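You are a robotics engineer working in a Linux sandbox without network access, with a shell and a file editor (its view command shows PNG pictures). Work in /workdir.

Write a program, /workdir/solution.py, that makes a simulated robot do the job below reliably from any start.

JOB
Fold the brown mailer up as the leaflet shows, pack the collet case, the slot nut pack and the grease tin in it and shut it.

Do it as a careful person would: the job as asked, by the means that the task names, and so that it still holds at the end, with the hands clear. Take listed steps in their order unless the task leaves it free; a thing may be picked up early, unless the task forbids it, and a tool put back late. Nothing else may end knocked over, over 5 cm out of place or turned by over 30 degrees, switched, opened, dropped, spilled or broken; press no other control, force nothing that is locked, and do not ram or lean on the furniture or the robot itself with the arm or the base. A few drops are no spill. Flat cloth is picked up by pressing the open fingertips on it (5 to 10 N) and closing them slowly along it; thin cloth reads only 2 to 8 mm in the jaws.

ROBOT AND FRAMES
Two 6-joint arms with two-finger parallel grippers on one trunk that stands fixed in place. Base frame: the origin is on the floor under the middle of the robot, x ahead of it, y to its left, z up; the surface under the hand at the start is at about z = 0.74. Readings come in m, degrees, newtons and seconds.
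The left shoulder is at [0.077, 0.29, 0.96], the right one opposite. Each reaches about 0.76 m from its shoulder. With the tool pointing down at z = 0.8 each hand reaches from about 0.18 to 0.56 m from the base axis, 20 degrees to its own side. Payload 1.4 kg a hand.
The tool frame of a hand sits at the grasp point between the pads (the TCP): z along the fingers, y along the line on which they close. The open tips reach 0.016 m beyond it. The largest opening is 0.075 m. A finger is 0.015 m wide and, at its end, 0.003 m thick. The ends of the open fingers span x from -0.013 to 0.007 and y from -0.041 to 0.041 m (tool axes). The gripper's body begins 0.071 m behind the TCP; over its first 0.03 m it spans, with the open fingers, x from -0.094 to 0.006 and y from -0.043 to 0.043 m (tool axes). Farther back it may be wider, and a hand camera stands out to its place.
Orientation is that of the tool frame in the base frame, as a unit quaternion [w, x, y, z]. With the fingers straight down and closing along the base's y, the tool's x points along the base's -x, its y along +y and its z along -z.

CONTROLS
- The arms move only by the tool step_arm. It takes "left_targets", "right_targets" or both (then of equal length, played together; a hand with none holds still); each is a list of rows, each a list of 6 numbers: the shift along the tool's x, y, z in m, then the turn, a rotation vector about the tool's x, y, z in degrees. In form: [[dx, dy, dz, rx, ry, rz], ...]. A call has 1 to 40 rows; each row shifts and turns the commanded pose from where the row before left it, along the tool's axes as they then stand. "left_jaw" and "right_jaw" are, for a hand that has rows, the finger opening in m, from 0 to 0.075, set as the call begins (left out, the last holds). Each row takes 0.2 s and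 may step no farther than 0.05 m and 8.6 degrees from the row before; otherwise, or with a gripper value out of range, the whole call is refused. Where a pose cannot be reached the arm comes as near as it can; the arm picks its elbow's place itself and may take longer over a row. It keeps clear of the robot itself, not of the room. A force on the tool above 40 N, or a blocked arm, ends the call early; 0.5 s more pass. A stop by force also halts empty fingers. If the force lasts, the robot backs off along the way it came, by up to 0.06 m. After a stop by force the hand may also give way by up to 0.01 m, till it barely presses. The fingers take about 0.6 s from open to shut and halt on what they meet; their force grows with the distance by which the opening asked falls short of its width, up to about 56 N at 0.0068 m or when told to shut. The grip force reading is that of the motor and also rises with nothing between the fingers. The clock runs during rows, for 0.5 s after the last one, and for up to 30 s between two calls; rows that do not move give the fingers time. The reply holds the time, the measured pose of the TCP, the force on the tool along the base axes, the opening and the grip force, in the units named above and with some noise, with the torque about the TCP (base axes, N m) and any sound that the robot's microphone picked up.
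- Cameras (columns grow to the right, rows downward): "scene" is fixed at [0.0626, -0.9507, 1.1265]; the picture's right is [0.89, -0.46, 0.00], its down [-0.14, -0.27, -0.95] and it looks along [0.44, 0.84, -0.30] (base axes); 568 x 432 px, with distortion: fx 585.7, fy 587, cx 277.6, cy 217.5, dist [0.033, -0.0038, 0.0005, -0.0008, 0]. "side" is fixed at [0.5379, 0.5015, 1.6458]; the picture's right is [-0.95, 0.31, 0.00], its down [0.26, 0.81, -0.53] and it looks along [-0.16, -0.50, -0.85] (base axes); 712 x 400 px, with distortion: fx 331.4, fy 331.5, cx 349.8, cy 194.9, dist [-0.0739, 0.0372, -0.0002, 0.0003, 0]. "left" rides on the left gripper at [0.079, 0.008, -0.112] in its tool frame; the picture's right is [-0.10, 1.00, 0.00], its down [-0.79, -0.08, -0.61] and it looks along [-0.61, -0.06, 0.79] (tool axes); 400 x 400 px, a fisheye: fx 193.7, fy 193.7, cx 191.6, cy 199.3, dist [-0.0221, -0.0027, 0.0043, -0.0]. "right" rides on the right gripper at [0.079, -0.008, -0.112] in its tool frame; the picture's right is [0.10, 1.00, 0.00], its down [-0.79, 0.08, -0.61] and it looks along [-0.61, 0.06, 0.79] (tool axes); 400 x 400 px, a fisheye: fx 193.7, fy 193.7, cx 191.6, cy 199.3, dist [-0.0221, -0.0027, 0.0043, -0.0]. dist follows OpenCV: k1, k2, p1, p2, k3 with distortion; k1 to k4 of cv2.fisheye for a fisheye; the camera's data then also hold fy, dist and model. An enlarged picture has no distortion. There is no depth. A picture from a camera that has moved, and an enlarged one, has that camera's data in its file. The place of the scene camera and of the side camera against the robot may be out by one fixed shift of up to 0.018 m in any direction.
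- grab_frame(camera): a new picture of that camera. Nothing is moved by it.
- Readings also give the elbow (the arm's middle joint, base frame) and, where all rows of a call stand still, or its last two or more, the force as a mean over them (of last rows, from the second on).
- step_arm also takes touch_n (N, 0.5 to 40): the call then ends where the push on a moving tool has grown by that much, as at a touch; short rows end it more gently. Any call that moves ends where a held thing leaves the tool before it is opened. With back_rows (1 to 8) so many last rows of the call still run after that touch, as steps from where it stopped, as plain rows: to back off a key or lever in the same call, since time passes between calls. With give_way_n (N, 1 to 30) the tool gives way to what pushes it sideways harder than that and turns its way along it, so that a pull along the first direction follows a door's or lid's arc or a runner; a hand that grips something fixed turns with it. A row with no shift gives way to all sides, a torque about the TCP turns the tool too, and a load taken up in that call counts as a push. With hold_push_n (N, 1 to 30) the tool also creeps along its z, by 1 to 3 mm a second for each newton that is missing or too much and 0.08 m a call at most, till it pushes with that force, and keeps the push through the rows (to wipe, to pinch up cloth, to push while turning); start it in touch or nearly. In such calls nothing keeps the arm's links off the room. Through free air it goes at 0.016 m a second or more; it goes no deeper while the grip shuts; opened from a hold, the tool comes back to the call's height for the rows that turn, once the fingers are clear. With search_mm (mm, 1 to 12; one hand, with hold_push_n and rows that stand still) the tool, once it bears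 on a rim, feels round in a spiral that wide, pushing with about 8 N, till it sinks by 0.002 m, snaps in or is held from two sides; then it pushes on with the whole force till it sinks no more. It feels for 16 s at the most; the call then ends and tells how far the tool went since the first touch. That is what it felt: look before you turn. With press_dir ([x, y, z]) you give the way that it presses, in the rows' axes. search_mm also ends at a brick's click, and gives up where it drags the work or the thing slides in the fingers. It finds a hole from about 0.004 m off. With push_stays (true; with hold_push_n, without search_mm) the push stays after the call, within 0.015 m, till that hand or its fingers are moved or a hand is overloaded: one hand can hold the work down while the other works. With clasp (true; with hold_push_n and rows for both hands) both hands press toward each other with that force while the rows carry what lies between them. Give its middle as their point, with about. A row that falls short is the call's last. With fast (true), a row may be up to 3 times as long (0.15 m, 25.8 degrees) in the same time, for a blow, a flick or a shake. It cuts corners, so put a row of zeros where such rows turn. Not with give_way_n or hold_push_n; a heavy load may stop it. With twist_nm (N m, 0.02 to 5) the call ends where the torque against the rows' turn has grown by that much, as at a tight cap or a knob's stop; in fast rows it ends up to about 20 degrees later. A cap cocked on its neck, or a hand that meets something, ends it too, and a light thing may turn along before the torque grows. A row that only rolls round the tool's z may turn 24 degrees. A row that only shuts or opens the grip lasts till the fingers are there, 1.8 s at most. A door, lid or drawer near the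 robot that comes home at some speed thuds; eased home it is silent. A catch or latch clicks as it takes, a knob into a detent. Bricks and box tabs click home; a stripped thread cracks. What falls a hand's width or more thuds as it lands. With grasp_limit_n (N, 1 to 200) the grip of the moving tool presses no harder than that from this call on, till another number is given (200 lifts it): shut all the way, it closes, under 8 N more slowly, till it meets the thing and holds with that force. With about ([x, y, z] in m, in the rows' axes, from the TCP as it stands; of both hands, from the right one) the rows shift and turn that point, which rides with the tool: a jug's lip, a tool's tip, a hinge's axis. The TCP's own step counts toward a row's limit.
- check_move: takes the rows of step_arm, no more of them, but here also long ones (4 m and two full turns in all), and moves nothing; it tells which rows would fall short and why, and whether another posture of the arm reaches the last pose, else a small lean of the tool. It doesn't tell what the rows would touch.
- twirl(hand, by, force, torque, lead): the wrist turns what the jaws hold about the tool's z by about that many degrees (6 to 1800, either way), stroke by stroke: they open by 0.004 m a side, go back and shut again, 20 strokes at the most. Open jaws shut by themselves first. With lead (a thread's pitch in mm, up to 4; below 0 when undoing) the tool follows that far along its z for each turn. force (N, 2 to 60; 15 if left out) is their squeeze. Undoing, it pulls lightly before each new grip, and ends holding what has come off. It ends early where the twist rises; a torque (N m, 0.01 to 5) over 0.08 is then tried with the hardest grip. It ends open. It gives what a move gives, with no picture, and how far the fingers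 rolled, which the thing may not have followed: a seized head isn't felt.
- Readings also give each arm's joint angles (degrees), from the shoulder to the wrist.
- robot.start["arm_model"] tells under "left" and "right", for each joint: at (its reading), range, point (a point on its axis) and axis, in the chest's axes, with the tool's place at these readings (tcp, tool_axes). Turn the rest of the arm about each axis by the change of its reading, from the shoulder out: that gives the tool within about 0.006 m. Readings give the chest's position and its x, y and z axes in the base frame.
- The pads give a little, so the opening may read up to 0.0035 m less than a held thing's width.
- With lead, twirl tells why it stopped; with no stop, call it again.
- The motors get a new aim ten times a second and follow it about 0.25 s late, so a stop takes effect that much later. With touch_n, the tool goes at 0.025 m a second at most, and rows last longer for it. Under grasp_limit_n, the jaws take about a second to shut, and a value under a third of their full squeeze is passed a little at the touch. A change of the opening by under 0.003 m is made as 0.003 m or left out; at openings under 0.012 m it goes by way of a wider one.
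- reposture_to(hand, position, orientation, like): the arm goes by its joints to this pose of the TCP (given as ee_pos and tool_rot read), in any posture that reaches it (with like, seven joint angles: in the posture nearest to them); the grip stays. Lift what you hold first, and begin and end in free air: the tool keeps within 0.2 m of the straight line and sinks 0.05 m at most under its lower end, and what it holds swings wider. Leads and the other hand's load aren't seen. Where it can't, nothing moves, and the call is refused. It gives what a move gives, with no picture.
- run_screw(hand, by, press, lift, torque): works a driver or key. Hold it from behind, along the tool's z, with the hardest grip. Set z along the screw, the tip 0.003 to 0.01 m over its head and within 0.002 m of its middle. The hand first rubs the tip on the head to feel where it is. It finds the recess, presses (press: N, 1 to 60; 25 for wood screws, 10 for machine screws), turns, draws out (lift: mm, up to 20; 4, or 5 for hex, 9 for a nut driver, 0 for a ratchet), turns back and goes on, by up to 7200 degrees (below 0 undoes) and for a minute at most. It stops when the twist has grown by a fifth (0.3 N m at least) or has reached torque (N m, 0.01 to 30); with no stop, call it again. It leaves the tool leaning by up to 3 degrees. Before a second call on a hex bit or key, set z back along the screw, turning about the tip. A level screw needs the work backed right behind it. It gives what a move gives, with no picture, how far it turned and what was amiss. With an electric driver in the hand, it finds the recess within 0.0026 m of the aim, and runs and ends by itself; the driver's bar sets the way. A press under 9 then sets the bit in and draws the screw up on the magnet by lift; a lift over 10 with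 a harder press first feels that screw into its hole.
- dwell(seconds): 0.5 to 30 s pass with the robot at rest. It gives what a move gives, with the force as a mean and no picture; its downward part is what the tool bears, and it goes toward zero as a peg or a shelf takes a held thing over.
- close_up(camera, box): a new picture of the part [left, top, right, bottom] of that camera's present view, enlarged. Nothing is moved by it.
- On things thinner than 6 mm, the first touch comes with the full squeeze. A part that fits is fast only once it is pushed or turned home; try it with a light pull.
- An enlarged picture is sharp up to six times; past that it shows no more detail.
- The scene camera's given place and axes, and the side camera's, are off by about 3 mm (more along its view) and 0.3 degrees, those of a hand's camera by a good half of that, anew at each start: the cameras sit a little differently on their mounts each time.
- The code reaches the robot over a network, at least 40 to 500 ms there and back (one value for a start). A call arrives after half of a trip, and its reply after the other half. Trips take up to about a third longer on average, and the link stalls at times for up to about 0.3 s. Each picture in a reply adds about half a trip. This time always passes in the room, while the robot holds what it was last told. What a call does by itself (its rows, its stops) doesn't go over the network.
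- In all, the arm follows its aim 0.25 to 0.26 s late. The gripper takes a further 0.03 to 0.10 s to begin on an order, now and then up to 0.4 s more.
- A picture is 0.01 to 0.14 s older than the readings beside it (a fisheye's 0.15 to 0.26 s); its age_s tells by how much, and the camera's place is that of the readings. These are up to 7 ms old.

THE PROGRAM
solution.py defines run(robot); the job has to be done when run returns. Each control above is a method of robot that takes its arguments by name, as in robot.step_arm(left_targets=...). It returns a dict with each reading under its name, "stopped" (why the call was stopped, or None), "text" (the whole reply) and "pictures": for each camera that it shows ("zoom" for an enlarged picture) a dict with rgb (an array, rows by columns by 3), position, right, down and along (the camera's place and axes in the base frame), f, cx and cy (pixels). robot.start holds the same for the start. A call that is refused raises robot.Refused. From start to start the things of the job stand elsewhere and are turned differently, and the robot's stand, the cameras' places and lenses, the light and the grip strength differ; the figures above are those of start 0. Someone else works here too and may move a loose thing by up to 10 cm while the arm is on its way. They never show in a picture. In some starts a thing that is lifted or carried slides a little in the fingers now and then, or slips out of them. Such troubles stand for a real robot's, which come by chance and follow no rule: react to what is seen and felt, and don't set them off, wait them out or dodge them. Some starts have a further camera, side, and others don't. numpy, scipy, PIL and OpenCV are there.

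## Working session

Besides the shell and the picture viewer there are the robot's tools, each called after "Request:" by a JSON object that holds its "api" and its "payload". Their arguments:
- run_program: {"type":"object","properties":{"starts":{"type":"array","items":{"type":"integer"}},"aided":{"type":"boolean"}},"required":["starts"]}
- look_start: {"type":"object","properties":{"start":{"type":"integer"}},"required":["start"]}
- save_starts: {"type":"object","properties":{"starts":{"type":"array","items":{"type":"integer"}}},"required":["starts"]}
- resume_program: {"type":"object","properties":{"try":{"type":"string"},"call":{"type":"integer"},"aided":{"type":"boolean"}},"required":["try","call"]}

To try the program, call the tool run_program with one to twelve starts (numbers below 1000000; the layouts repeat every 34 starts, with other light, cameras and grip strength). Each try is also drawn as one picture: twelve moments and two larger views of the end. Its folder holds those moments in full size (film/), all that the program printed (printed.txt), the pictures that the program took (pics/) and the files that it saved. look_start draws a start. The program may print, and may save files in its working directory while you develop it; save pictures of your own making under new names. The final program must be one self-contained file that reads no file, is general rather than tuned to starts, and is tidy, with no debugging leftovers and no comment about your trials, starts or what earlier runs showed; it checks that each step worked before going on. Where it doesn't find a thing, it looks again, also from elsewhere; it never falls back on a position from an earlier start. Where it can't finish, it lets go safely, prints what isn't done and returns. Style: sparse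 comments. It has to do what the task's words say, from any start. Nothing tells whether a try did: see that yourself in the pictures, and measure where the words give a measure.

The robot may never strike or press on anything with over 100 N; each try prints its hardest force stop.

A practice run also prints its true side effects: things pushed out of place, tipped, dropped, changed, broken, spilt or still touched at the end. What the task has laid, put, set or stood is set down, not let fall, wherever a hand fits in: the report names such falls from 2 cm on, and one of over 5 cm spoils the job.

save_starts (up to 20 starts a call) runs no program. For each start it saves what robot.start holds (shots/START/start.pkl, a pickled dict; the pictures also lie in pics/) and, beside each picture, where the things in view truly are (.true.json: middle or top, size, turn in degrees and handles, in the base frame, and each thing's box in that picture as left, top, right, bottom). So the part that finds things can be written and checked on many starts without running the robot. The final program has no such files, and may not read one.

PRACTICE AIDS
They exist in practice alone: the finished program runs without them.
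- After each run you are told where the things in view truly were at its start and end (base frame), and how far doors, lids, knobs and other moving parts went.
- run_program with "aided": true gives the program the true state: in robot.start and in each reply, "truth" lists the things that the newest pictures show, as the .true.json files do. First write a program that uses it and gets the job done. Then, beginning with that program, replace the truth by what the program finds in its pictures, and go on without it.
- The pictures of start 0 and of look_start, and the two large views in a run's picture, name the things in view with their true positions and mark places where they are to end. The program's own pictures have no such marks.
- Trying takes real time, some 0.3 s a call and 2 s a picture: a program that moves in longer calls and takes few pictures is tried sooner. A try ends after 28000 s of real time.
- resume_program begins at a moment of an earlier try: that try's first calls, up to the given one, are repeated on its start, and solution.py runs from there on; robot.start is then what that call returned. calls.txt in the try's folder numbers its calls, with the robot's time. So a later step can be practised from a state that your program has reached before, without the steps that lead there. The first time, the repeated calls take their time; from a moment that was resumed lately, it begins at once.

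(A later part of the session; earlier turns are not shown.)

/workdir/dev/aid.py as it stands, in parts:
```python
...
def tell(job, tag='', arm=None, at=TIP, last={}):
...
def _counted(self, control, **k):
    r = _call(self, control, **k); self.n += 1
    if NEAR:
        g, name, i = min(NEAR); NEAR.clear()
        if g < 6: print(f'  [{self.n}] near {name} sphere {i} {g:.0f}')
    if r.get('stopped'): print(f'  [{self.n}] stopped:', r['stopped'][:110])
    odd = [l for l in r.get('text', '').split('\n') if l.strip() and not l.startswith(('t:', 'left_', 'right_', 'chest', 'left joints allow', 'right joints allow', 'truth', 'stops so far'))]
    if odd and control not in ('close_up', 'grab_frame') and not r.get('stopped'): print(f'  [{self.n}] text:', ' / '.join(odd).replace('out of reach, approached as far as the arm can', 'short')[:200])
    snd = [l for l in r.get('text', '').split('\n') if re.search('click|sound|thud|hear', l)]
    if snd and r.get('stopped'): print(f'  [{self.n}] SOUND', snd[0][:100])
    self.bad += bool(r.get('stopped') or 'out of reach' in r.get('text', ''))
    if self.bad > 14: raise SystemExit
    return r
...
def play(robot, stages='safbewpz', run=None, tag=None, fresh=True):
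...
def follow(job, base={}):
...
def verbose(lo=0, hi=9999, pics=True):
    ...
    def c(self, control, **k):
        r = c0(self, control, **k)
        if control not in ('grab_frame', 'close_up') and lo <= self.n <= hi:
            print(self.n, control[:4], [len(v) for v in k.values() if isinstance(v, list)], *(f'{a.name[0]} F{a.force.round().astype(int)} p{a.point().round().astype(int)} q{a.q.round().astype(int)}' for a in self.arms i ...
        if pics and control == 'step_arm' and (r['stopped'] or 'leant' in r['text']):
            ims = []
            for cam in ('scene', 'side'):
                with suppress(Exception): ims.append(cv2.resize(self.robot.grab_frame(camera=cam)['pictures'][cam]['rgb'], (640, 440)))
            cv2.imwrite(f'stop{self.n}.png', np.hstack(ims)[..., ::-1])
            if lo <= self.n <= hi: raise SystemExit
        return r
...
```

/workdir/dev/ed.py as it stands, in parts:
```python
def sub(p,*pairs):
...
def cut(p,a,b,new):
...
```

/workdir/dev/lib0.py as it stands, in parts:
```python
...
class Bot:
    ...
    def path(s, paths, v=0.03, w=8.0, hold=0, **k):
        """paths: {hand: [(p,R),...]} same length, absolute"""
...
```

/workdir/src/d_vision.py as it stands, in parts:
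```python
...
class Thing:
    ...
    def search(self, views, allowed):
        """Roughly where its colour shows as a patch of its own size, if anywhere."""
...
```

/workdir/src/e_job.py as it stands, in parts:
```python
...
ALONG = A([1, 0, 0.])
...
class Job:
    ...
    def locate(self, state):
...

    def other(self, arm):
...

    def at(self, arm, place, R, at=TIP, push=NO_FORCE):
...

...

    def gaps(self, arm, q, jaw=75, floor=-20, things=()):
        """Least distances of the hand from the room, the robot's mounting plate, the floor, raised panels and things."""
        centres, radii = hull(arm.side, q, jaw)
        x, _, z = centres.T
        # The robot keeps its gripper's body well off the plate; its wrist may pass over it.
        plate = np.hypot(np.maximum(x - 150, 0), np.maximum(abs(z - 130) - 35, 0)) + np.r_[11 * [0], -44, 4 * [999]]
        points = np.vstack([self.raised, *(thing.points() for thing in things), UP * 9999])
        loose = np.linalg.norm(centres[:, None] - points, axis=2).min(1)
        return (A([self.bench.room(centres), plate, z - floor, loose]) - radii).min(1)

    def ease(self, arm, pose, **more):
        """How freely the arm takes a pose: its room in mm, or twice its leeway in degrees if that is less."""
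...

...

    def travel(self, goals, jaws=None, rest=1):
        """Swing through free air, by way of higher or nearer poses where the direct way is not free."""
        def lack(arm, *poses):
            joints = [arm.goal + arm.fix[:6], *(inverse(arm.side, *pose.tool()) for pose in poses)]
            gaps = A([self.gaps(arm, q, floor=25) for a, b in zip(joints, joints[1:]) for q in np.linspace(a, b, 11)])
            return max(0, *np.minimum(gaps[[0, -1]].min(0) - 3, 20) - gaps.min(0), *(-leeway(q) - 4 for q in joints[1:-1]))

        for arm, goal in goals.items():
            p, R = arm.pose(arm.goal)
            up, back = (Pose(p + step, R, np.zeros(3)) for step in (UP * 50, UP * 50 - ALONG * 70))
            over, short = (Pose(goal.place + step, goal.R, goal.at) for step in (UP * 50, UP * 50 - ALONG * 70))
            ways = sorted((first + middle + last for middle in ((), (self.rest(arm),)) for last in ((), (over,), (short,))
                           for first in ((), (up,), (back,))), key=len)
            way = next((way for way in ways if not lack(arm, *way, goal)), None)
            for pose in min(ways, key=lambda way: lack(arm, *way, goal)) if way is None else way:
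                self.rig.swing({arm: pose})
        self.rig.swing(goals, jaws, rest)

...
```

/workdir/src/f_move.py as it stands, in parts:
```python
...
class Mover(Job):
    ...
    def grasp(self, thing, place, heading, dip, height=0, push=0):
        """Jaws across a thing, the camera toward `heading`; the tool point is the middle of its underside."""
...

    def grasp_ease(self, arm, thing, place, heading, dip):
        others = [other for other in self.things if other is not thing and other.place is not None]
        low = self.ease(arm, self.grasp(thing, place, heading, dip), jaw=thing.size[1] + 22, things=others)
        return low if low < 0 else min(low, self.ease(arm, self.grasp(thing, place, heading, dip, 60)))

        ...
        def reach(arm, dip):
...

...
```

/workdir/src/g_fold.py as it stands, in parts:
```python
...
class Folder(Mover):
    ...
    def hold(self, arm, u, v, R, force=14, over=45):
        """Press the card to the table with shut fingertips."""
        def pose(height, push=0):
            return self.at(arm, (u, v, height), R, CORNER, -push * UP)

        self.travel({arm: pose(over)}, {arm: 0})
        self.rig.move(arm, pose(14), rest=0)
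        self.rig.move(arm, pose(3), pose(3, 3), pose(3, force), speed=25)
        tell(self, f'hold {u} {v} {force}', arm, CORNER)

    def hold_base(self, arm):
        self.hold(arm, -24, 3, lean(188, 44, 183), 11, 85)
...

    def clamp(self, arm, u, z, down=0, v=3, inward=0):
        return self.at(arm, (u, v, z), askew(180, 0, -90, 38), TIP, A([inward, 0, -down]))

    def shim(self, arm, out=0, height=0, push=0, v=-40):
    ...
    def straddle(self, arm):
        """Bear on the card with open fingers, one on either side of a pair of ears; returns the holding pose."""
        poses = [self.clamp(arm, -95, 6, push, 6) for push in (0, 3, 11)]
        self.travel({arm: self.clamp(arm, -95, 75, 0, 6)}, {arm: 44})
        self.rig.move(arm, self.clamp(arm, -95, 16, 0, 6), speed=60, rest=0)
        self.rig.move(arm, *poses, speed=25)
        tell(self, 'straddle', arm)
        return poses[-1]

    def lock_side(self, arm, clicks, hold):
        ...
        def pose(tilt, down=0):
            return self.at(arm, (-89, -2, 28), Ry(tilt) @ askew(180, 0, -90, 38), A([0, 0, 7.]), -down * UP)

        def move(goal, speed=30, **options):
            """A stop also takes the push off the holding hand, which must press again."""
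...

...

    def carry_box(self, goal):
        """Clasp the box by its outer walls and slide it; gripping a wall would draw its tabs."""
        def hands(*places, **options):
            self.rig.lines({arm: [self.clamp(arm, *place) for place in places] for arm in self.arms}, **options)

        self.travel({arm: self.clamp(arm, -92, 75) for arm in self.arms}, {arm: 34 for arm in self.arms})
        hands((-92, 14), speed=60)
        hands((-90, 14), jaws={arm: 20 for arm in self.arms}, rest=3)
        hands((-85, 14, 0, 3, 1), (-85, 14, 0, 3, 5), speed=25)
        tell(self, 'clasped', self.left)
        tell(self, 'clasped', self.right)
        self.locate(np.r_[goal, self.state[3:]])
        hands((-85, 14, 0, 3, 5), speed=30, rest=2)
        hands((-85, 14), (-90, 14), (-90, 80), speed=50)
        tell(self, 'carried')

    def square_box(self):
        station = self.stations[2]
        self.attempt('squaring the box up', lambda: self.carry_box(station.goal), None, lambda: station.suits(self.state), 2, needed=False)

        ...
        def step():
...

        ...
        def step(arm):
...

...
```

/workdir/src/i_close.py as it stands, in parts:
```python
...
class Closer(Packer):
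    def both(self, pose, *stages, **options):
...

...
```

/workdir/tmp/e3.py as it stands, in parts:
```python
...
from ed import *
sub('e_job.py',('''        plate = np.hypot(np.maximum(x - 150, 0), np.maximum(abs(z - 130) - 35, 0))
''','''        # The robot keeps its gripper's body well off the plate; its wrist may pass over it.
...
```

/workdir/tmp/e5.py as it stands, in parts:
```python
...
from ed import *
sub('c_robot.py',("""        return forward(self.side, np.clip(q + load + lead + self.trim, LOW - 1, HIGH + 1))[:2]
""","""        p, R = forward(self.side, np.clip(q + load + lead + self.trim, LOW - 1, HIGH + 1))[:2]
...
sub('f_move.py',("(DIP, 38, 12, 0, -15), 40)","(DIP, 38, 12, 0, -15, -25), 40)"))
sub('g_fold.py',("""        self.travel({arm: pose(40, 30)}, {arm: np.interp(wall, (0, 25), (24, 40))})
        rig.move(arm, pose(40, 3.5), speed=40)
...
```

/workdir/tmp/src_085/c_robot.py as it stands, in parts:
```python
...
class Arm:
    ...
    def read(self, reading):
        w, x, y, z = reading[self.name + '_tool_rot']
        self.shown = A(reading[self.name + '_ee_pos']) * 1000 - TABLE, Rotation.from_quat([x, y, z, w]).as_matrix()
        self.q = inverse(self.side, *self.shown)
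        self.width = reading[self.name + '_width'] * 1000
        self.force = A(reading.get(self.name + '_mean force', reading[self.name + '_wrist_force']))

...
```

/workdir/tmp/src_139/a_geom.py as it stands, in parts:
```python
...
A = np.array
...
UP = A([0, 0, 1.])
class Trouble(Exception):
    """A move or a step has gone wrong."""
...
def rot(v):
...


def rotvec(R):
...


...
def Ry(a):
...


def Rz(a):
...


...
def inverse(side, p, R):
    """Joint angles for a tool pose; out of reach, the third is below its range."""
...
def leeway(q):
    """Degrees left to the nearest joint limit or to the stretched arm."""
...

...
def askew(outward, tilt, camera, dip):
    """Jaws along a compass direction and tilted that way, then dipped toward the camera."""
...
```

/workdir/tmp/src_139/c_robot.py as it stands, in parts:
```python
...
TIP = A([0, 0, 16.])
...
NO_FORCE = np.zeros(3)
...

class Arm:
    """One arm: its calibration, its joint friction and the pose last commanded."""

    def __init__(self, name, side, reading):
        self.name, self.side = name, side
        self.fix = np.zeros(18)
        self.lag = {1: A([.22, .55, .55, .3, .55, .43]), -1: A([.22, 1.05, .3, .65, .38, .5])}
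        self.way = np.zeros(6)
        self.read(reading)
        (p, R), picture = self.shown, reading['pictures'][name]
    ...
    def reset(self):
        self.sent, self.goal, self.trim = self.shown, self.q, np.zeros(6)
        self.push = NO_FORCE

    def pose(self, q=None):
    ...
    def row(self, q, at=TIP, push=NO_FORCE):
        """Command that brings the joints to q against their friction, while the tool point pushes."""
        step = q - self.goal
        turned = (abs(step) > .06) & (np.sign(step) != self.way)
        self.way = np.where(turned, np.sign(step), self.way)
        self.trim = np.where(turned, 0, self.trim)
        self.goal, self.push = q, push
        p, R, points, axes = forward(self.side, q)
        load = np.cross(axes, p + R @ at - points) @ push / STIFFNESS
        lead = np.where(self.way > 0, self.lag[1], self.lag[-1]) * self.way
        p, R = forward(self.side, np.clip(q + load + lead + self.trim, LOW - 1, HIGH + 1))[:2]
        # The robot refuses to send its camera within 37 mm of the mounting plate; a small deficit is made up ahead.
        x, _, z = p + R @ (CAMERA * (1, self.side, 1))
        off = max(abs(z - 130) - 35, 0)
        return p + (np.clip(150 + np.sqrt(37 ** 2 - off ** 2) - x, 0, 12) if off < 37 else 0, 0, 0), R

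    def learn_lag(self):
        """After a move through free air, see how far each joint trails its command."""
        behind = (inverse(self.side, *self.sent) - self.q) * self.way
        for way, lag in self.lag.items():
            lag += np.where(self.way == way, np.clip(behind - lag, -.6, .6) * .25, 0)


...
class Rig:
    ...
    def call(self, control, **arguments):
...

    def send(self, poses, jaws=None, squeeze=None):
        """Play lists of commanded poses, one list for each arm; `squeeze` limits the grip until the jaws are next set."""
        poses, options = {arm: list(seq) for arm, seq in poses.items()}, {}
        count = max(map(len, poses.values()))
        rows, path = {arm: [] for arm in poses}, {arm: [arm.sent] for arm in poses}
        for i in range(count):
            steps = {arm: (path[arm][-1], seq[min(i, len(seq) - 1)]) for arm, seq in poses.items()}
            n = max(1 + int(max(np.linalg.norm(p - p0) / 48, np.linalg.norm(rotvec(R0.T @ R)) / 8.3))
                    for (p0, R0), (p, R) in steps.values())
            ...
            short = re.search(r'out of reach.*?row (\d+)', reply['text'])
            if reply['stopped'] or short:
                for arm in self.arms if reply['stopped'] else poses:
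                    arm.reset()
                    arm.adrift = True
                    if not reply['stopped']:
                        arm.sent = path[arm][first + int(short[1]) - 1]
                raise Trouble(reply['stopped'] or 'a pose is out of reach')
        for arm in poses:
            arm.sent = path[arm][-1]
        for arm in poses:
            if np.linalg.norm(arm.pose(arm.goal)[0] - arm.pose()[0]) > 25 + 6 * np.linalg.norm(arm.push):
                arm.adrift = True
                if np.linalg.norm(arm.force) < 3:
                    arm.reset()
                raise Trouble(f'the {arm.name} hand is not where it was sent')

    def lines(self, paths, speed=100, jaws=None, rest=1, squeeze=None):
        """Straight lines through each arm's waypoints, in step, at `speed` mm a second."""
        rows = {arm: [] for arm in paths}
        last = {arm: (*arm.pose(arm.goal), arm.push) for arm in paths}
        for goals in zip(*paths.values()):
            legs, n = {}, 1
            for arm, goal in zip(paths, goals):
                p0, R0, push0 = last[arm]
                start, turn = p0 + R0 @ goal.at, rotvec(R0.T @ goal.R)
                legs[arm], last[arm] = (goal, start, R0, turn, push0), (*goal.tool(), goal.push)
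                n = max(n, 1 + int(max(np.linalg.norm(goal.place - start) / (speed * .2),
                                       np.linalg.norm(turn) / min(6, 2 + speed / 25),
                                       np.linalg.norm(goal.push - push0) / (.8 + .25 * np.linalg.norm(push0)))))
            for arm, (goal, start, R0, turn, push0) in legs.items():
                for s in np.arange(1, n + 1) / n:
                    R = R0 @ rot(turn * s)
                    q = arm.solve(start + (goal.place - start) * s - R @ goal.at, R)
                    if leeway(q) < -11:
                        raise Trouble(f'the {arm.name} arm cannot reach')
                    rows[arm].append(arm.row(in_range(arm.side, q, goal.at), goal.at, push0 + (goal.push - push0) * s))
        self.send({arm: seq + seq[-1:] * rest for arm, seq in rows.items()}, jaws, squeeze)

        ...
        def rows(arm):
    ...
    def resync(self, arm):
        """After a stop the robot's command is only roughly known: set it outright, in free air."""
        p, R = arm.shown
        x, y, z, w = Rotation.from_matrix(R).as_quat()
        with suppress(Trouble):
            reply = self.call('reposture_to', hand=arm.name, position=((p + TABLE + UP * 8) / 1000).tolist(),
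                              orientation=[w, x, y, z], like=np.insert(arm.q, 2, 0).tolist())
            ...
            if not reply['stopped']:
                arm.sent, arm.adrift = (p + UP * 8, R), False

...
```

```bash
cd /workdir && cat src/i_close.py && cat dev/x2.py dev/x1.py dev/b.sh && grep -h -m3 "short" runs/152_start9/printed.txt | head -5 | cut -c1-400; grep -n "text:" runs/151_start263/log.txt | head -8 | cut -c1-300
```

```text
# ---------------------------------------------------------------- shutting
# Tuck flap, push on it, draw along it.
FLAP_BEND = ((2, 3, 0), (12, 6.2, .8), (25, 6.5, .8), (40, 6.5, .5), (70, 6.2, 0), (82, 5.7, .6))
# Lid, tuck flap, push on the flap, push on the lid.
FLAP_IN = ((52, 86, 5.7, 3), (53, 102, 6, 4.5), (54, 118, 6.2, 5.5), (62, 116, 5.8, 6.5), (68, 110, 5.6, 6.5), (72, 105, 5.4, 6.5))


class Closer(Packer):
    def both(self, pose, *stages, **options):
        return self.rig.lines({arm: [pose(arm, *stage) for stage in stages] for arm in self.arms}, **options)

    def on_lid(self, arm, lid, push=0., gap=0, draw=0., along=50, u=30):
        """Fingertips on the outside of the lid."""
        return self.on_panel(arm, 'lid', {'back': 90, 'lid': lid}, (u, 107 + along, -4 - gap), lean(165, 42, 175), CORNER, A([0, draw, push]), True)

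    def on_flap(self, lid, tuck, push=0., gap=0, draw=0.):
        """The left fingertips on the outside of the tuck flap, as square to it as the wrist allows."""
        R = Rx(np.clip(lid + tuck - 90, -22, 42)) @ lean(180, np.interp(tuck, (0, 50), (36, 24)), 180)
        return self.on_panel(self.left, 'tuck', {'back': 90, 'lid': lid, 'tuck': tuck}, (-35, 246, -2.5 - gap + .5 * push), R, CORNER, A([0, draw, push]), True)

    def approach_flap(self, lid, tuck):
        self.rig.swing({self.left: self.at(self.left, (-150, -10, 190), lean(172, 40, 180), CORNER)}, {self.left: 0})
        self.rig.move(self.left, self.on_flap(38, tuck / 2, 0, 22), self.on_flap(lid, tuck), speed=60, rest=0)

    def raise_lid(self):
        """Lift a lid whose flap has stayed outside, with a finger under the flap, and bend the flap anew."""
        rig, (L, R), lid, tuck = self.rig, self.arms, self.angles['lid'], min(self.angles['tuck'], 60)

        def pose(lid, push=0., gap=0, out=0):
            return self.on_panel(L, 'tuck', {'back': 90, 'lid': lid, 'tuck': tuck}, (-40 - out, 243, 6 + gap), ACROSS, TIP - UP * 9, -push * UP, True)

        self.travel({L: pose(lid, 0, 6, 90), R: self.shim(R, 60, 30)}, {L: 0, R: 0})
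        rig.move(R, self.shim(R, 12, 8), self.shim(R, 12), self.shim(R, 12, 0, 10), speed=30)
        rig.move(L, pose(lid, 0, 6), *(pose(a, 1) for a in np.linspace(lid, min(lid, 64), 2)), speed=60)
        tell(self, 'raised', L)
        rig.move(L, pose(66, 0, 4), pose(66, 0, 8, 100), speed=60)
        tell(self, 'off', L)
        self.approach_flap(50, tuck - 8)
        rig.move(L, *(self.on_flap(51, *stage) for stage in ((60, 2), (76, 4), (100, 5.5, 0, 1), (125, 5.5, 0, 1.5))), speed=35)
        tell(self, 'bent', L, CORNER)
        rig.wait(8)
        rig.move(L, self.on_flap(51, 105, 3), self.on_flap(51, 84, 1.5), speed=35)
        tell(self, 'bent', L, CORNER)
        rig.move(R, self.shim(R, 12), self.shim(R, 14, 4), self.shim(R, 50, 10), speed=40)

    def tuck_wings(self):
        """Each hand pinches a wing, turns it in and tips the lid, which comes to rest on the right fingers."""
        rig, (L, R), back, start = self.rig, self.arms, self.angles['back'], self.angles['lid']

        def pose(arm, lid, wing, draw=0, out=0, aside=0, skew=54):
            way, wing = A([cos(skew), -sin(skew), 0]), max(wing, min(self.angles['wing' + END[arm.side]], 80))
            pose = self.on_panel(arm, 'wingL', {'back': back, 'lid': lid, 'wingL': wing}, (-108, 180, -aside) - unit((1, -1, 0)) * out, aim(way, A([0, -1, 0])))
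            pose.push += self.axes @ Rx(lid) @ A([0, -.9, -.6]) * draw
            return pose

        def let_go(arm):
            rig.move(arm, pose(arm, 40, 87), jaw=18, rest=3)
            rig.move(arm, pose(arm, 39, 87, 0, 30, 0, 58), pose(arm, 25, 80, 0, 45, 50, 62), speed=60)

        self.travel({arm: pose(arm, start, 0, 0, 60) for arm in self.arms}, {arm: 36 for arm in self.arms})
        self.both(pose, (start, 0), speed=60)
        for arm in self.arms:
            rig.settle(arm)
        self.both(pose, (start, 0), jaws={arm: 0 for arm in self.arms}, rest=4)
        tell(self, 'pinched', L)
        tell(self, 'pinched', R)
        self.both(pose, (min(start, 3), 30), (3, 60), (6, 91, .6), speed=60)
        tell(self, 'over', L)
        for arm in self.arms:
            self.still_pinched(arm)
        self.both(pose, (14, 91, 1), (41, 91, 1), speed=40)
        tell(self, 'tipped', L)
        rig.wait(4)
        rig.lines({R: [pose(R, 41, 90, 2)], L: [pose(L, 40, 88)]}, speed=40)
        let_go(L)
        self.approach_flap(38, 0)
        rig.lines({R: [pose(R, 41, 88)], L: [self.on_flap(41, 2, 1.8)]}, speed=25)
        let_go(R)
        tell(self, 'off', L, CORNER)
        rig.swing({R: self.shim(R, 70, 40)}, {R: 0})
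        rig.move(R, self.shim(R, 30, 4), speed=60)
        rig.settle(R)
        rig.move(R, self.shim(R, 0, 3), self.shim(R), self.shim(R, 0, 0, 6), speed=30)
        tell(self, 'shim', R, TIP - UP * 9)

    def bend_flap(self):
        """Bend the flap while the lid rests on the right fingers, then draw these out."""
        rig, (L, R) = self.rig, self.arms
        for tuck, push, draw in FLAP_BEND:
            rig.move(L, self.on_flap(51, tuck, push, 0, draw), speed=35)
        rig.move(R, self.shim(R), self.shim(R, 5, 3), self.shim(R, 50, 10), speed=40)
        tell(self, 'unshim', L, CORNER)

    def press_home(self, share):
        """Hold the flap bent in while the other hand presses the lid down."""
        rig, (L, R) = self.rig, self.arms
        rig.swing({R: self.at(R, (-150, 40, 125), lean(165, 42, 175), CORNER)})
        rig.move(R, self.on_lid(R, 50, 0, 20), self.on_lid(R, 50), speed=60)
        for lid, tuck, push, press in FLAP_IN:
            rig.lines({L: [self.on_flap(lid, tuck, push * share)], R: [self.on_lid(R, lid, press * share, 0, 1)]}, speed=30)
            tell(self, f'{lid} {tuck}', L, CORNER)
        rig.move(L, self.on_flap(72, 103), self.on_flap(66, 100, 0, 25), self.on_flap(60, 90, 0, 60), speed=40)
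        tell(self, 'off', R, CORNER)
        for step in ((80, 8), (90, 12), (90, 20)):
            rig.move(R, self.on_lid(R, *step), speed=30)
            tell(self, f'{step}', R, CORNER)
        rig.wait(8)
        rig.move(R, self.on_lid(R, 90), self.on_lid(R, 90, 0, 50), speed=30)
        tell(self, 'off')

    def shut(self):
        def reached(*angles):
            expected.update(zip(('lid', 'tuck', 'wingL', 'wingR'), angles))

        def step():
            again = self.angles['lid'] > 35
            if again:
                reached((55, 15), (self.angles['tuck'], 10), (87, 4), (87, 4))
                self.raise_lid()
            else:
                self.square_box()
                reached((20, 15), (0, 6), (50, 20), (50, 20))
                self.tuck_wings()
                reached((50, 15), (40, 20), (87, 4), (87, 4))
                self.bend_flap()
            reached((60, 20), (50, 20), (87, 4), (87, 4))
            self.press_home(.75 if again else 1)
            reached((90, 8), (90, 20), (90, 0), (90, 0))

        expected = {}
        self.attempt('shutting the lid', step, expected, lambda: self.stand(78, 'lid') and self.stand(65, 'tuck'), 4)
        if len(self.locked) < 2:
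            raise Trouble('a side wall is no longer locked')
def check(job, poses):
    rows = {}
    for arm, seq in poses.items():
        p0, R0 = arm.sent; out = []; keep = arm.goal, arm.way, arm.trim
        for pose in seq:
            p, R = arm.row(arm.solve(*pose.tool()), pose.at, pose.push)
            out.append(np.r_[R0.T @ (p - p0) / 1000, rotvec(R0.T @ R)].tolist()); p0, R0 = p, R
        arm.goal, arm.way, arm.trim = keep; arm.push = NO_FORCE; rows[arm.name + '_targets'] = out
    return job.rig.robot.check_move(**rows)['text']
def run(robot):
    job = Closer(robot); job.bench = Bench(job.views); job.withdraw(); first = True
    xs = np.arange(400, 320, -4)
    for arm in job.arms[:1]:
      for tilt in (-24, -8, 0, 11):
        for dip in (38, 34, 30):
            line = []
            for y in (-60, 0, 40, 80, 120, 160, 200, 240):
                R = Rz(-90) @ Ry(tilt) @ askew(180, 0, -90, dip)
                t = check(job, {arm: [Pose((400, y, 100), R, A([0, 0, 7.]))] + [Pose((x - 2, y, 28), R, A([0, 0, 7.]), -14 * UP) for x in xs]})
                if first: print(t); first = False
                m = re.search(r'row[s]? (\d+)', t)
                line.append(f"{xs[int(m[1]) - 2] if m else 0}{'b' if 'body' in t else 'o' if 'other' in t else 'j'}")
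            print(arm.name, 'tilt', tilt, 'dip', dip, *line)
    _print(''.join(LOG))
def run(robot): play(robot, 'p', '139_start229', 'w')
#!/bin/bash
cd /workdir; cat src/*.py dev/aid.py "$@" > solution.py; python3 -m py_compile solution.py && echo ok
left hand would fall short: row 13, 14, 15, 16, 17, 18, 19, 20, 21 (row 13: the arm would meet the robot's body; short by 0.004 m and 0.0 degrees; no clear posture reaches the last pose from here; it does with the tool turned by [-13.0, -1.0, -7.0] degrees about the base axes)
91:  [213] text: right hand short: row 2 (row 2: the arm would meet the other arm; short by 0.01 m and 2.0 degrees)
92:  [214] text: right hand short: row 1 (row 1: the arm would meet the other arm; short by 0.025 m and 5.0 degrees)
93:  [215] text: right hand short: row 1 (row 1: the arm would meet the other arm; short by 0.019 m and 5.0 degrees)
94:  [216] text: right hand short: row 1 (row 1: the arm would meet the other arm; short by 0.018 m and 4.0 degrees)
95:  [217] text: right hand short: row 1 (row 1: the arm would meet the other arm; short by 0.018 m and 5.0 degrees)
97:  [218] text: right hand short: row 1 (row 1: the arm would meet the other arm; short by 0.018 m and 5.0 degrees)
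99:  [219] text: right hand short: row 1 (row 1: the arm would meet the other arm; short by 0.019 m and 5.0 degrees)
101:  [220] text: right hand short: row 1 (row 1: the arm would meet the other arm; short by 0.019 m and 4.0 degrees)
```

```bash
cd /workdir && cat src/a_geom.py src/b_model.py; grep -h "text:" runs/151_start*/log.txt runs/138_start*/log.txt | sed 's/^ *\[[0-9]*\] //; s/[0-9]\+/N/g' | cut -c1-220 | sort | uniq -c | sort -rn | head -30
```

```text
"""Fold the roll-end mailer, pack the three things in it and shut it.

Lengths are in mm and angles in degrees; world z is 0 on the table top.
"""
import re
from contextlib import suppress

import cv2
import numpy as np
from scipy.ndimage import map_coordinates
from scipy.optimize import least_squares
from scipy.spatial.transform import Rotation

A = np.array
TABLE = A([0, 0, 740.])
UP = A([0, 0, 1.])


class Trouble(Exception):
    """A move or a step has gone wrong."""


# ---------------------------------------------------------------- geometry
def sin(a):
    return np.sin(np.radians(a))


def cos(a):
    return np.cos(np.radians(a))


def unit(v):
    return A(v, float) / np.linalg.norm(v)


def wrap(a):
    return (a + 180) % 360 - 180


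def rot(v):
    return cv2.Rodrigues(np.radians(A(v, float)))[0]


def rotvec(R):
    return np.degrees(Rotation.from_matrix(R).as_rotvec())


def Rx(a):
    return rot([a, 0, 0])


def Ry(a):
    return rot([0, a, 0])


def Rz(a):
    return rot([0, 0, a])


def aim(z, x):
    """Tool orientation with the fingers along z and the camera toward x."""
    z = unit(z)
    x = unit(x - z * np.dot(x, z))
    return np.c_[x, np.cross(z, x), z]


# ---------------------------------------------------------------- arm kinematics
LEFT, RIGHT = 1, -1
DOWN = np.diag([-1., 1, -1])
FLANGE = A([[0, 0, 1.], [0, 1, 0], [-1, 0, 0]])
WRIST = A([44, 0, 166.5])
LOW = A([-148, -88, 16, -88, 2, -118.])
HIGH = A([173, 118, 175, 88, 178, 118.])
STIFFNESS = A([80, 80, 80, 10, 10, 10.]) * 1000 * np.pi / 180


def forward(side, q):
    """Tool place and orientation, and a point and the axis of each joint."""
    p = A([60, 300 * side, 220.])
    points, axes = [p], [-side * UP]
    R = Rz(-side * q[0])
    for link, bend in (((20, 0, 0), q[1]), ((0, 0, 264), q[2] - 90), ((245, 0, 60), q[3])):
        p = p + R @ link
        points.append(p)
        axes.append(R[:, 1])
        R = R @ Ry(bend)
    p = p + R[:, 0] * 74
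    axes.append(side * R[:, 2])
    R = R @ Rz(side * (q[4] - 90))
    axes.append(-side * R[:, 0])
    R = R @ Rx(-side * q[5]) @ FLANGE
    return p + R @ WRIST, R, A(points + [p, p]), A(axes)


def inverse(side, p, R):
    """Joint angles for a tool pose; out of reach, the third is below its range."""
    w = p - R @ WRIST - [60, 300 * side, 220]
    turn = np.degrees(np.arctan2(w[1], w[0]))
    M = Rz(-turn) @ R @ FLANGE.T
    pitch = np.arctan2(-M[2, 0], M[0, 0])
    r, z = np.hypot(w[0], w[1]) - 20 - 74 * np.cos(pitch), w[2] + 74 * np.sin(pitch)
    upper, lower = 264, np.hypot(245, 60)
    c = (r * r + z * z - upper ** 2 - lower ** 2) / (2 * upper * lower)
    elbow = np.arccos(np.clip(c, -1, 1))
    q2 = np.arctan2(r, z) - np.arctan2(lower * np.sin(elbow), upper + lower * np.cos(elbow))
    q3 = elbow + np.arctan2(60, 245)
    q = np.degrees([0, q2, q3, pitch - q2 - q3 + np.pi / 2, np.pi / 2 + side * np.arcsin(np.clip(M[1, 0], -1, 1)),
                    -side * np.arctan2(-M[1, 2], M[1, 1])])
    q[0] = -side * turn
    if c > 1:
        q[2] -= 20 * (c - 1)
    return q


def in_range(side, q, at):
    """Joint angles with the wrist's within their ranges; the others keep the tool point `at` in its place."""
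    p, R = forward(side, q)[:2]
    place, q = p + R @ at, np.r_[q[:3], np.clip(q, LOW, HIGH)[3:]]
    for _ in range(3):
        p, R, points, axes = forward(side, q)
        miss = place - p - R @ at
        if miss @ miss > .01:
            q[:3] += np.degrees(np.linalg.lstsq(np.cross(axes, p + R @ at - points)[:3].T, miss, rcond=.05)[0])
    return q


def leeway(q):
    """Degrees left to the nearest joint limit or to the stretched arm."""
    return min((q - LOW).min(), (HIGH - q).min(), q[2] - 24)


def hull(side, q, jaw):
    """Centres and radii of spheres that cover the fingers, the gripper, its camera and the wrist."""
    p, R, points, axes = forward(side, q)
    half = A([(0, jaw / 2, 10, 8), (-18, jaw / 2 + 4, -8, 10), (-45, jaw / 2 + 5, -26, 12), (-82, 34, -62, 22), (-10, 32, -70, 18)])
    hand = np.vstack([half, half * (1, -1, 1, 1), (81, 8 * side, -122, 26), (-44, 0, -125, 36)])
    wrist = points[4], points[4] + side * axes[4] * 80, points[3], (2 * points[3] + points[2]) / 3
    return np.vstack([p + hand[:, :3] @ R.T, wrist]), np.r_[hand[:, 3], 42, 52, 48, 36]


def lean(toward, tilt, camera):
    """Fingers down, the wrist tilted toward one compass angle and the camera turned toward another."""
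    return rot(tilt * A([-sin(toward), cos(toward), 0])) @ Rz(camera + 180) @ DOWN


def askew(outward, tilt, camera, dip):
    """Jaws along a compass direction and tilted that way, then dipped toward the camera."""
    return rot(dip * A([-sin(camera), cos(camera), 0])) @ lean(outward, tilt, camera)


def fingertip(R, way, jaw):
    """Lower corner of the pad of that finger which lies toward `way`."""
    return A([6, np.sign(R[:, 1] @ way) * jaw / 2, 16])


# ---------------------------------------------------------------- the mailer
# Its frame: u along the length, v toward the lid, z up. L is the end with u < 0.
def _mirror(outline):
    return [(-u, v) for u, v in outline[::-1]]


def _both(outline):
    return outline + _mirror(outline)


def _panels():
    ear = [(90, 57), (136.5, 57), (140, 60.5), (140, 88.5), (115.5, 102.6), (90, 105)]
    wing = [(82, 108.5), (95, 111), (104, 118), (114, 131), (125.8, 154), (125.8, 189), (82, 204.5)]
    panels = {
        'base': (None, (0, 0), (0, 1), _both([(93.2, -54), (93.2, 54)])),
        'front': ('base', (0, -54), (0, -1), _both([(90, -106.6), (90, -54)])),
        'back': ('base', (0, 54), (0, 1), _both([(90, 54), (90, 107.1)])),
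        'lid': ('back', (0, 107.1), (0, 1), _both([(82, 107.1), (82, 211.7)])),
        'tuck': ('lid', (0, 211.7), (0, 1), _both([(77.3, 211.7), (77.3, 240), (74, 248), (68, 254.5), (56, 257.3)]))}
    for end, s in (('L', -1), ('R', 1)):
        for name, parent, crease, outline in (
                ('front ear', 'front', 90, [(u, -v) for u, v in ear[::-1]]),
                ('back ear', 'back', 90, ear),
                ('wing', 'lid', 82, wing),
                ('outer', 'base', 93.2, [(93.2, -55.3), (146.3, -55.3), (146.3, 55.3), (93.2, 55.3)]),
                ('top', 'outer' + end, 146.3, [(146.3, -52), (153.1, -51.6), (153.1, 51.6), (146.3, 52)]),
                ('inner', 'top' + end, 153.1, [(153.1, -51.6), (204.2, -48.3), (204.2, 48.3), (153.1, 51.6)])):
            panels[name + end] = parent, (crease * s, 0), (s, 0), outline if s > 0 else _mirror(outline)
    return panels


# name: parent, point on the crease, way from the crease to the free edge, outline
PANELS = _panels()
NAMES = list(PANELS)
CREASES = NAMES[1:]
HALF = 1.5


def panel_frames(angles):
    """Rotation and shift that take each panel's flat (u, v, 0) into the mailer's frame."""
    frames = {'base': (np.eye(3), UP * HALF)}
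    for name in CREASES:
        parent, (u, v), (du, dv), _ = PANELS[name]
        R, t = frames[parent]
        turn, p = rot(A([dv, -du, 0]) * angles.get(name, 0.)), A([u, v, 0.])
        frames[name] = R @ turn, t + R @ (p - turn @ p)
    return frames
     44 text: heard: click, click
     25 text: left hand short: row N (row N: the arm would meet the robot's body; short by N.N m and N.N degrees)
     23 text: right hand short: row N (row N: the arm would meet the other arm; short by N.N m and N.N degrees)
      5 text: right hand short: row N (row N: the arm would meet the robot's body; short by N.N m and N.N degrees)
      5 text: left hand short: row N (row N: the arm would meet the other arm; short by N.N m and N.N degrees)
      4 text: right hand short: row N (row N: the arm can't take that pose from this posture; short by N.N m and N.N degrees)
      3 text: left hand short: row N (row N: the arm would meet the other arm; short by N.N m and N.N degrees) / the left forearm leant on something, up to N N
      1 text: the left forearm leant on something, up to N N
      1 text: left hand short: row N (row N: the arm can't take that pose from this posture; short by N.N m and N.N degrees)
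```

```bash
cd /workdir && cp -r src tmp/src_151 && cat > tmp/e.py <<'EOF'
import sys; sys.path.insert(0,'dev')
from ed import *
sub('c_robot.py',
("class Arm:\n", '''class Command:
    """A pose as sent to the robot, with the joint angles and the push that it is meant to give."""

    def __init__(self, p, R, goal, push=NO_FORCE):
        self.p, self.R, self.goal, self.push = p, R, goal, push

    def row_to(self, other):
        return np.r_[self.R.T @ (other.p - self.p) / 1000, rotvec(self.R.T @ other.R)]

    def stride(self, other):
        """The step to another command, in rows of the longest kind."""
        return (np.linalg.norm(self.row_to(other).reshape(2, 3), axis=1) / (.048, 8.3)).max()

    def toward(self, other, share):
        return Command(self.p + (other.p - self.p) * share, self.R @ rot(self.row_to(other)[3:] * share), other.goal, other.push)


class Arm:
'''),
("""        self.sent, self.goal, self.trim = self.shown, self.q, np.zeros(6)
        self.push = NO_FORCE
""", """        self.trim = np.zeros(6)
        self.stand_at(Command(*self.shown, self.q))

    def stand_at(self, command):
        self.sent, self.goal, self.push = command, command.goal, command.push
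"""),
("        return p + (np.clip(150 + np.sqrt(37 ** 2 - off ** 2) - x, 0, 12) if off < 37 else 0, 0, 0), R\n",
 "        return Command(p + (np.clip(150 + np.sqrt(37 ** 2 - off ** 2) - x, 0, 12) if off < 37 else 0, 0, 0), R, q, push)\n"),
("inverse(self.side, *self.sent)", "inverse(self.side, self.sent.p, self.sent.R)"),
("arm.sent, arm.adrift = (p + UP * 8, R), False", "arm.sent, arm.adrift = Command(p + UP * 8, R, arm.q), False"),
)
cut('c_robot.py', "    def send(self", "        for arm in poses:\n            if np.linalg.norm(arm.pose(arm.goal)[0]", '''    def play(self, arms, stages, options):
        """Play stages, each a command for every arm, up to the first that the robot would not follow."""
        def targets(batch):
            return {arm.name + '_targets': [a[k].row_to(b[k]).tolist() for a, b in zip(batch, batch[1:])] for k, arm in enumerate(arms)}

        while len(stages) > 1:
            batch = stages[:41]
            listed = re.findall(r'fall short: row ([\\d, ]+)', self.call('check_move', **targets(batch))['text'])
            short = {int(row) for rows in listed for row in rows.split(',')}
            free = min(set(range(1, 43)) - short)
            if 1 < free < len(batch) and max(a.stride(b) for a, b in zip(batch[0], batch[free])) < 1:
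                del stages[1:free]
                continue
            batch = batch[:min(short, default=41)]
            reply = self.call('step_arm', **targets(batch if batch[1:] else batch * 2), **options)
            fell_short = re.search(r'out of reach.*?row (\\d+)', reply['text'])
            for arm, command in zip(arms, batch[int(fell_short[1]) - 1 if fell_short else -1]):
                arm.stand_at(command)
                arm.adrift |= bool(fell_short)
            if reply['stopped']:
                for arm in self.arms:
                    arm.reset()
                    arm.adrift = True
            if reply['stopped'] or short or fell_short:
                raise Trouble(reply['stopped'] or 'a pose is out of reach')
            del stages[:40]

    def send(self, commands, jaws=None, squeeze=None):
        """Play a list of commands for each arm; `squeeze` limits the grip until the jaws are next set."""
        stages, options = [[arm.sent for arm in commands]], {}
        for i in range(max(map(len, commands.values()))):
            pairs = [(last, seq[min(i, len(seq) - 1)]) for last, seq in zip(stages[-1], commands.values())]
            n = 1 + int(max(a.stride(b) for a, b in pairs))
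            stages += [[a.toward(b, k / n) for a, b in pairs] for k in range(1, n + 1)]
        for arm, jaw in (jaws or {}).items():
            arm.jaw = float(np.clip(jaw, 0, 75))
            options[arm.name + '_jaw'] = arm.jaw / 1000
            if arm.gentle or squeeze:
                options['grasp_limit_n'], arm.gentle = squeeze or 200, bool(squeeze)
        self.play(list(commands), stages, options)
''')
sub('c_robot.py', ("        for arm in poses:\n            if np.linalg.norm(arm.pose(arm.goal)[0]", "        for arm in commands:\n            if np.linalg.norm(arm.pose(arm.goal)[0]"))
EOF
cat dev/ed.py; python3 tmp/e.py; sed -n '/def play/,/def lines/p' src/c_robot.py; grep -n "squeeze\|gentle\|balance\|\.sent" src/*.py | cut -c1-150
```

```text
def sub(p,*pairs):
    p='/workdir/src/'+p if '/' not in p else p; s=open(p).read()
    for a,b in pairs:
        assert a in s,(p,a); s=s.replace(a,b)
    open(p,'w').write(s)
def cut(p,a,b,new):
    p='/workdir/src/'+p if '/' not in p else p; s=open(p).read(); i=s.index(a); j=s.index(b,i) if b else len(s); open(p,'w').write(s[:i]+new+s[j:])
    def play(self, arms, stages, options):
        """Play stages, each a command for every arm, up to the first that the robot would not follow."""
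        def targets(batch):
            return {arm.name + '_targets': [a[k].row_to(b[k]).tolist() for a, b in zip(batch, batch[1:])] for k, arm in enumerate(arms)}

        while len(stages) > 1:
            batch = stages[:41]
            listed = re.findall(r'fall short: row ([\d, ]+)', self.call('check_move', **targets(batch))['text'])
            short = {int(row) for rows in listed for row in rows.split(',')}
            free = min(set(range(1, 43)) - short)
            if 1 < free < len(batch) and max(a.stride(b) for a, b in zip(batch[0], batch[free])) < 1:
                del stages[1:free]
                continue
            batch = batch[:min(short, default=41)]
            reply = self.call('step_arm', **targets(batch if batch[1:] else batch * 2), **options)
            fell_short = re.search(r'out of reach.*?row (\d+)', reply['text'])
            for arm, command in zip(arms, batch[int(fell_short[1]) - 1 if fell_short else -1]):
                arm.stand_at(command)
                arm.adrift |= bool(fell_short)
            if reply['stopped']:
                for arm in self.arms:
                    arm.reset()
                    arm.adrift = True
            if reply['stopped'] or short or fell_short:
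                raise Trouble(reply['stopped'] or 'a pose is out of reach')
            del stages[:40]

    def send(self, commands, jaws=None, squeeze=None):
        """Play a list of commands for each arm; `squeeze` limits the grip until the jaws are next set."""
        stages, options = [[arm.sent for arm in commands]], {}
        for i in range(max(map(len, commands.values()))):
            pairs = [(last, seq[min(i, len(seq) - 1)]) for last, seq in zip(stages[-1], commands.values())]
            n = 1 + int(max(a.stride(b) for a, b in pairs))
            stages += [[a.toward(b, k / n) for a, b in pairs] for k in range(1, n + 1)]
        for arm, jaw in (jaws or {}).items():
            arm.jaw = float(np.clip(jaw, 0, 75))
            options[arm.name + '_jaw'] = arm.jaw / 1000
            if arm.gentle or squeeze:
                options['grasp_limit_n'], arm.gentle = squeeze or 200, bool(squeeze)
        self.play(list(commands), stages, options)
        for arm in commands:
            if np.linalg.norm(arm.pose(arm.goal)[0] - arm.pose()[0]) > 25 + 6 * np.linalg.norm(arm.push):
                arm.adrift = True
                if np.linalg.norm(arm.force) < 3:
                    arm.reset()
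                raise Trouble(f'the {arm.name} hand is not where it was sent')

    def lines(self, paths, speed=100, jaws=None, rest=1, squeeze=None):
src/c_robot.py:53:        self.jaw, self.adrift, self.gentle, self.balance = self.width, False, False, None
src/c_robot.py:60:        self.width, self.squeeze = reading[self.name + '_width'] * 1000, reading[self.name + '_gripper_force']
src/c_robot.py:68:        self.sent, self.goal, self.push = command, command.goal, command.push
src/c_robot.py:104:        behind = (inverse(self.side, self.sent.p, self.sent.R) - self.q) * self.way
src/c_robot.py:168:    def send(self, commands, jaws=None, squeeze=None):
src/c_robot.py:169:        """Play a list of commands for each arm; `squeeze` limits the grip until the jaws are next set."""
src/c_robot.py:170:        stages, options = [[arm.sent for arm in commands]], {}
src/c_robot.py:178:            if arm.gentle or squeeze:
src/c_robot.py:179:                options['grasp_limit_n'], arm.gentle = squeeze or 200, bool(squeeze)
src/c_robot.py:188:    def lines(self, paths, speed=100, jaws=None, rest=1, squeeze=None):
src/c_robot.py:208:        self.send({arm: seq + seq[-1:] * rest for arm, seq in rows.items()}, jaws, squeeze)
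src/c_robot.py:237:                arm.sent, arm.adrift = Command(p + UP * 8, R, arm.q), False
src/c_robot.py:252:        self.send({arm: [arm.sent] * rows}, {arm: jaw})
src/d_vision.py:38:        # The green mat sets the white balance. In a camera's first picture it is the greenest large area.
src/d_vision.py:40:        if arm.balance is None:
src/d_vision.py:41:            arm.balance = np.median(shades[greenness > np.percentile(greenness, 96) - .12], 0)
src/d_vision.py:42:        mat = (abs(shades - arm.balance) < (.16, .2, .9)).all(2)
src/d_vision.py:43:        red, blue, light = (shades - (np.median(shades[mat], 0) if mat.sum() > 2000 else arm.balance) - (.52, .23, 0)).transpose(2,
src/f_move.py:195:    def pad(self, arm, clasp, state, dip, gap=0, height=0, down=0., squeeze=0., pull=NO_FORCE):
src/f_move.py:201:        return Pose(place, axes @ R, fingertip(R, -inward, self.span()), axes @ inward * squeeze + pull - down * UP)
```

```bash
cd /workdir && cat > tmp/e.py <<'EOF'
import sys; sys.path.insert(0,'dev')
from ed import *
sub('c_robot.py',
("self.jaw, self.adrift, self.gentle, self.balance = self.width, False, False, None", "self.jaw, self.adrift, self.balance = self.width, False, None"),
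("self.width, self.squeeze = reading[self.name + '_width'] * 1000, reading[self.name + '_gripper_force']", "self.width = reading[self.name + '_width'] * 1000"),
("""jaws=None, squeeze=None):
        \"\"\"Play a list of commands for each arm; `squeeze` limits the grip until the jaws are next set.\"\"\"""", """jaws=None):
        \"\"\"Play a list of commands for each arm, in step.\"\"\""""),
("""            if arm.gentle or squeeze:
                options['grasp_limit_n'], arm.gentle = squeeze or 200, bool(squeeze)
""", ""),
("rest=1, squeeze=None):", "rest=1):"), ("jaws, squeeze)", "jaws)"),
("""                    if leeway(q) < -11:
""", """                    if leeway(q) < -11:
                        for moved in paths:
                            moved.stand_at(moved.sent)
"""))
sub('f_move.py',
("""        low = self.ease(arm, self.grasp(thing, place, heading, dip), jaw=thing.size[1] + 22, things=others)
""", """        low = min(self.ease(arm, self.grasp(thing, place, heading, dip), jaw=thing.size[1] + 22, things=others), arm.side * place[1] + 110)
"""))
sub('g_fold.py',
("""    def clamp(self, arm, u, z, down=0, v=3, inward=0):
        return self.at(arm, (u, v, z), askew(180, 0, -90, 38), TIP, A([inward, 0, -down]))
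""", """    def astride(self):
        \"\"\"Jaws across a side wall, the wrist dipped clear of the lid as far as the robot's body allows.\"\"\"
        return askew(180, 0, -90, np.interp(self.centre[0], (366, 386), (30, 38)))

    def clamp(self, arm, u, z):
        return self.at(arm, (u, 3, z), self.astride())
"""),
("""        poses = [self.clamp(arm, -95, 6, push, 6) for push in (0, 3, 11)]
        self.travel({arm: self.clamp(arm, -95, 75, 0, 6)}, {arm: 44})
        self.rig.move(arm, self.clamp(arm, -95, 16, 0, 6), speed=60, rest=0)
        self.rig.move(arm, *poses, speed=25)
        tell(self, 'straddle', arm)
        return poses[-1]
""", """        def pose(height, push=0):
            return self.at(arm, (-95, 3, height), Rz(-12) @ Ry(-3) @ askew(180, 0, -90, 31), TIP, -push * UP)

        self.travel({arm: pose(75)}, {arm: 44})
        self.rig.move(arm, pose(16), speed=60, rest=0)
        self.rig.move(arm, pose(6), pose(6, 3), pose(6, 11), speed=25)
        tell(self, 'straddle', arm)
        return pose(6, 11)
"""),
("Ry(tilt) @ askew(180, 0, -90, 38), A([0, 0, 7.])", "Ry(tilt) @ self.astride(), A([0, 0, 7.])"))
cut('g_fold.py', "    def carry_box(self", "    def square_box", '''    def carry_box(self, goal):
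        """Clasp the box low on its outer walls with shut fingers and slide it; gripping a wall would draw its tabs."""
        def pose(arm, u, z, push=0):
            return self.at(arm, (u, 3, z), Ry(-35) @ askew(180, 0, -90, 26), TIP, push * ALONG)

        self.travel({arm: pose(arm, -135, 60) for arm in self.arms}, {arm: 0 for arm in self.arms})
        self.both(pose, (-110, 16), speed=60)
        self.both(pose, (-97, 16, 1), (-97, 16, 5), speed=25)
        tell(self, 'clasped', self.left)
        tell(self, 'clasped', self.right)
        self.locate(np.r_[goal, self.state[3:]])
        self.both(pose, (-97, 16, 5), speed=30, rest=2)
        self.both(pose, (-97, 16), (-110, 18), (-135, 60), speed=50)
        tell(self, 'carried')

''')
sub('i_close.py', ("""    def both(self, pose, *stages, **options):
        return self.rig.lines({arm: [pose(arm, *stage) for stage in stages] for arm in self.arms}, **options)

""", ""))
sub('e_job.py', ("    def gaps(self", """    def both(self, pose, *stages, **options):
        self.rig.lines({arm: [pose(arm, *stage) for stage in stages] for arm in self.arms}, **options)

    def gaps(self"""))
sub('dev/aid.py', ("control not in ('close_up', 'grab_frame') and not r.get('stopped')", "control not in ('close_up', 'grab_frame') and not r.get('stopped') and (control != 'check_move' or 'fall short' in r['text'])"),
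("'out of reach' in r.get('text', ''))", "'out of reach' in r.get('text', '') or 'fall short' in r.get('text', ''))"),
("control not in ('grab_frame', 'close_up') and lo", "control not in ('grab_frame', 'close_up', 'check_move') and lo"))
EOF
python3 tmp/e.py; grep -n "clamp(" src/*.py | cut -c1-140; echo "def run(robot): play(robot, 'w', '151_start263', 'e')" > dev/x1.py; dev/b.sh dev/x1.py
```

```text
src/g_fold.py:243:    def clamp(self, arm, u, z):
src/g_fold.py:285:        move(self.clamp(arm, -80, 18), jaw=32, rest=2)
src/g_fold.py:300:        move(self.clamp(arm, -89, 18), jaw=60, rest=2)
src/g_fold.py:301:        move(self.clamp(arm, -89, 75), 60)
ok
```

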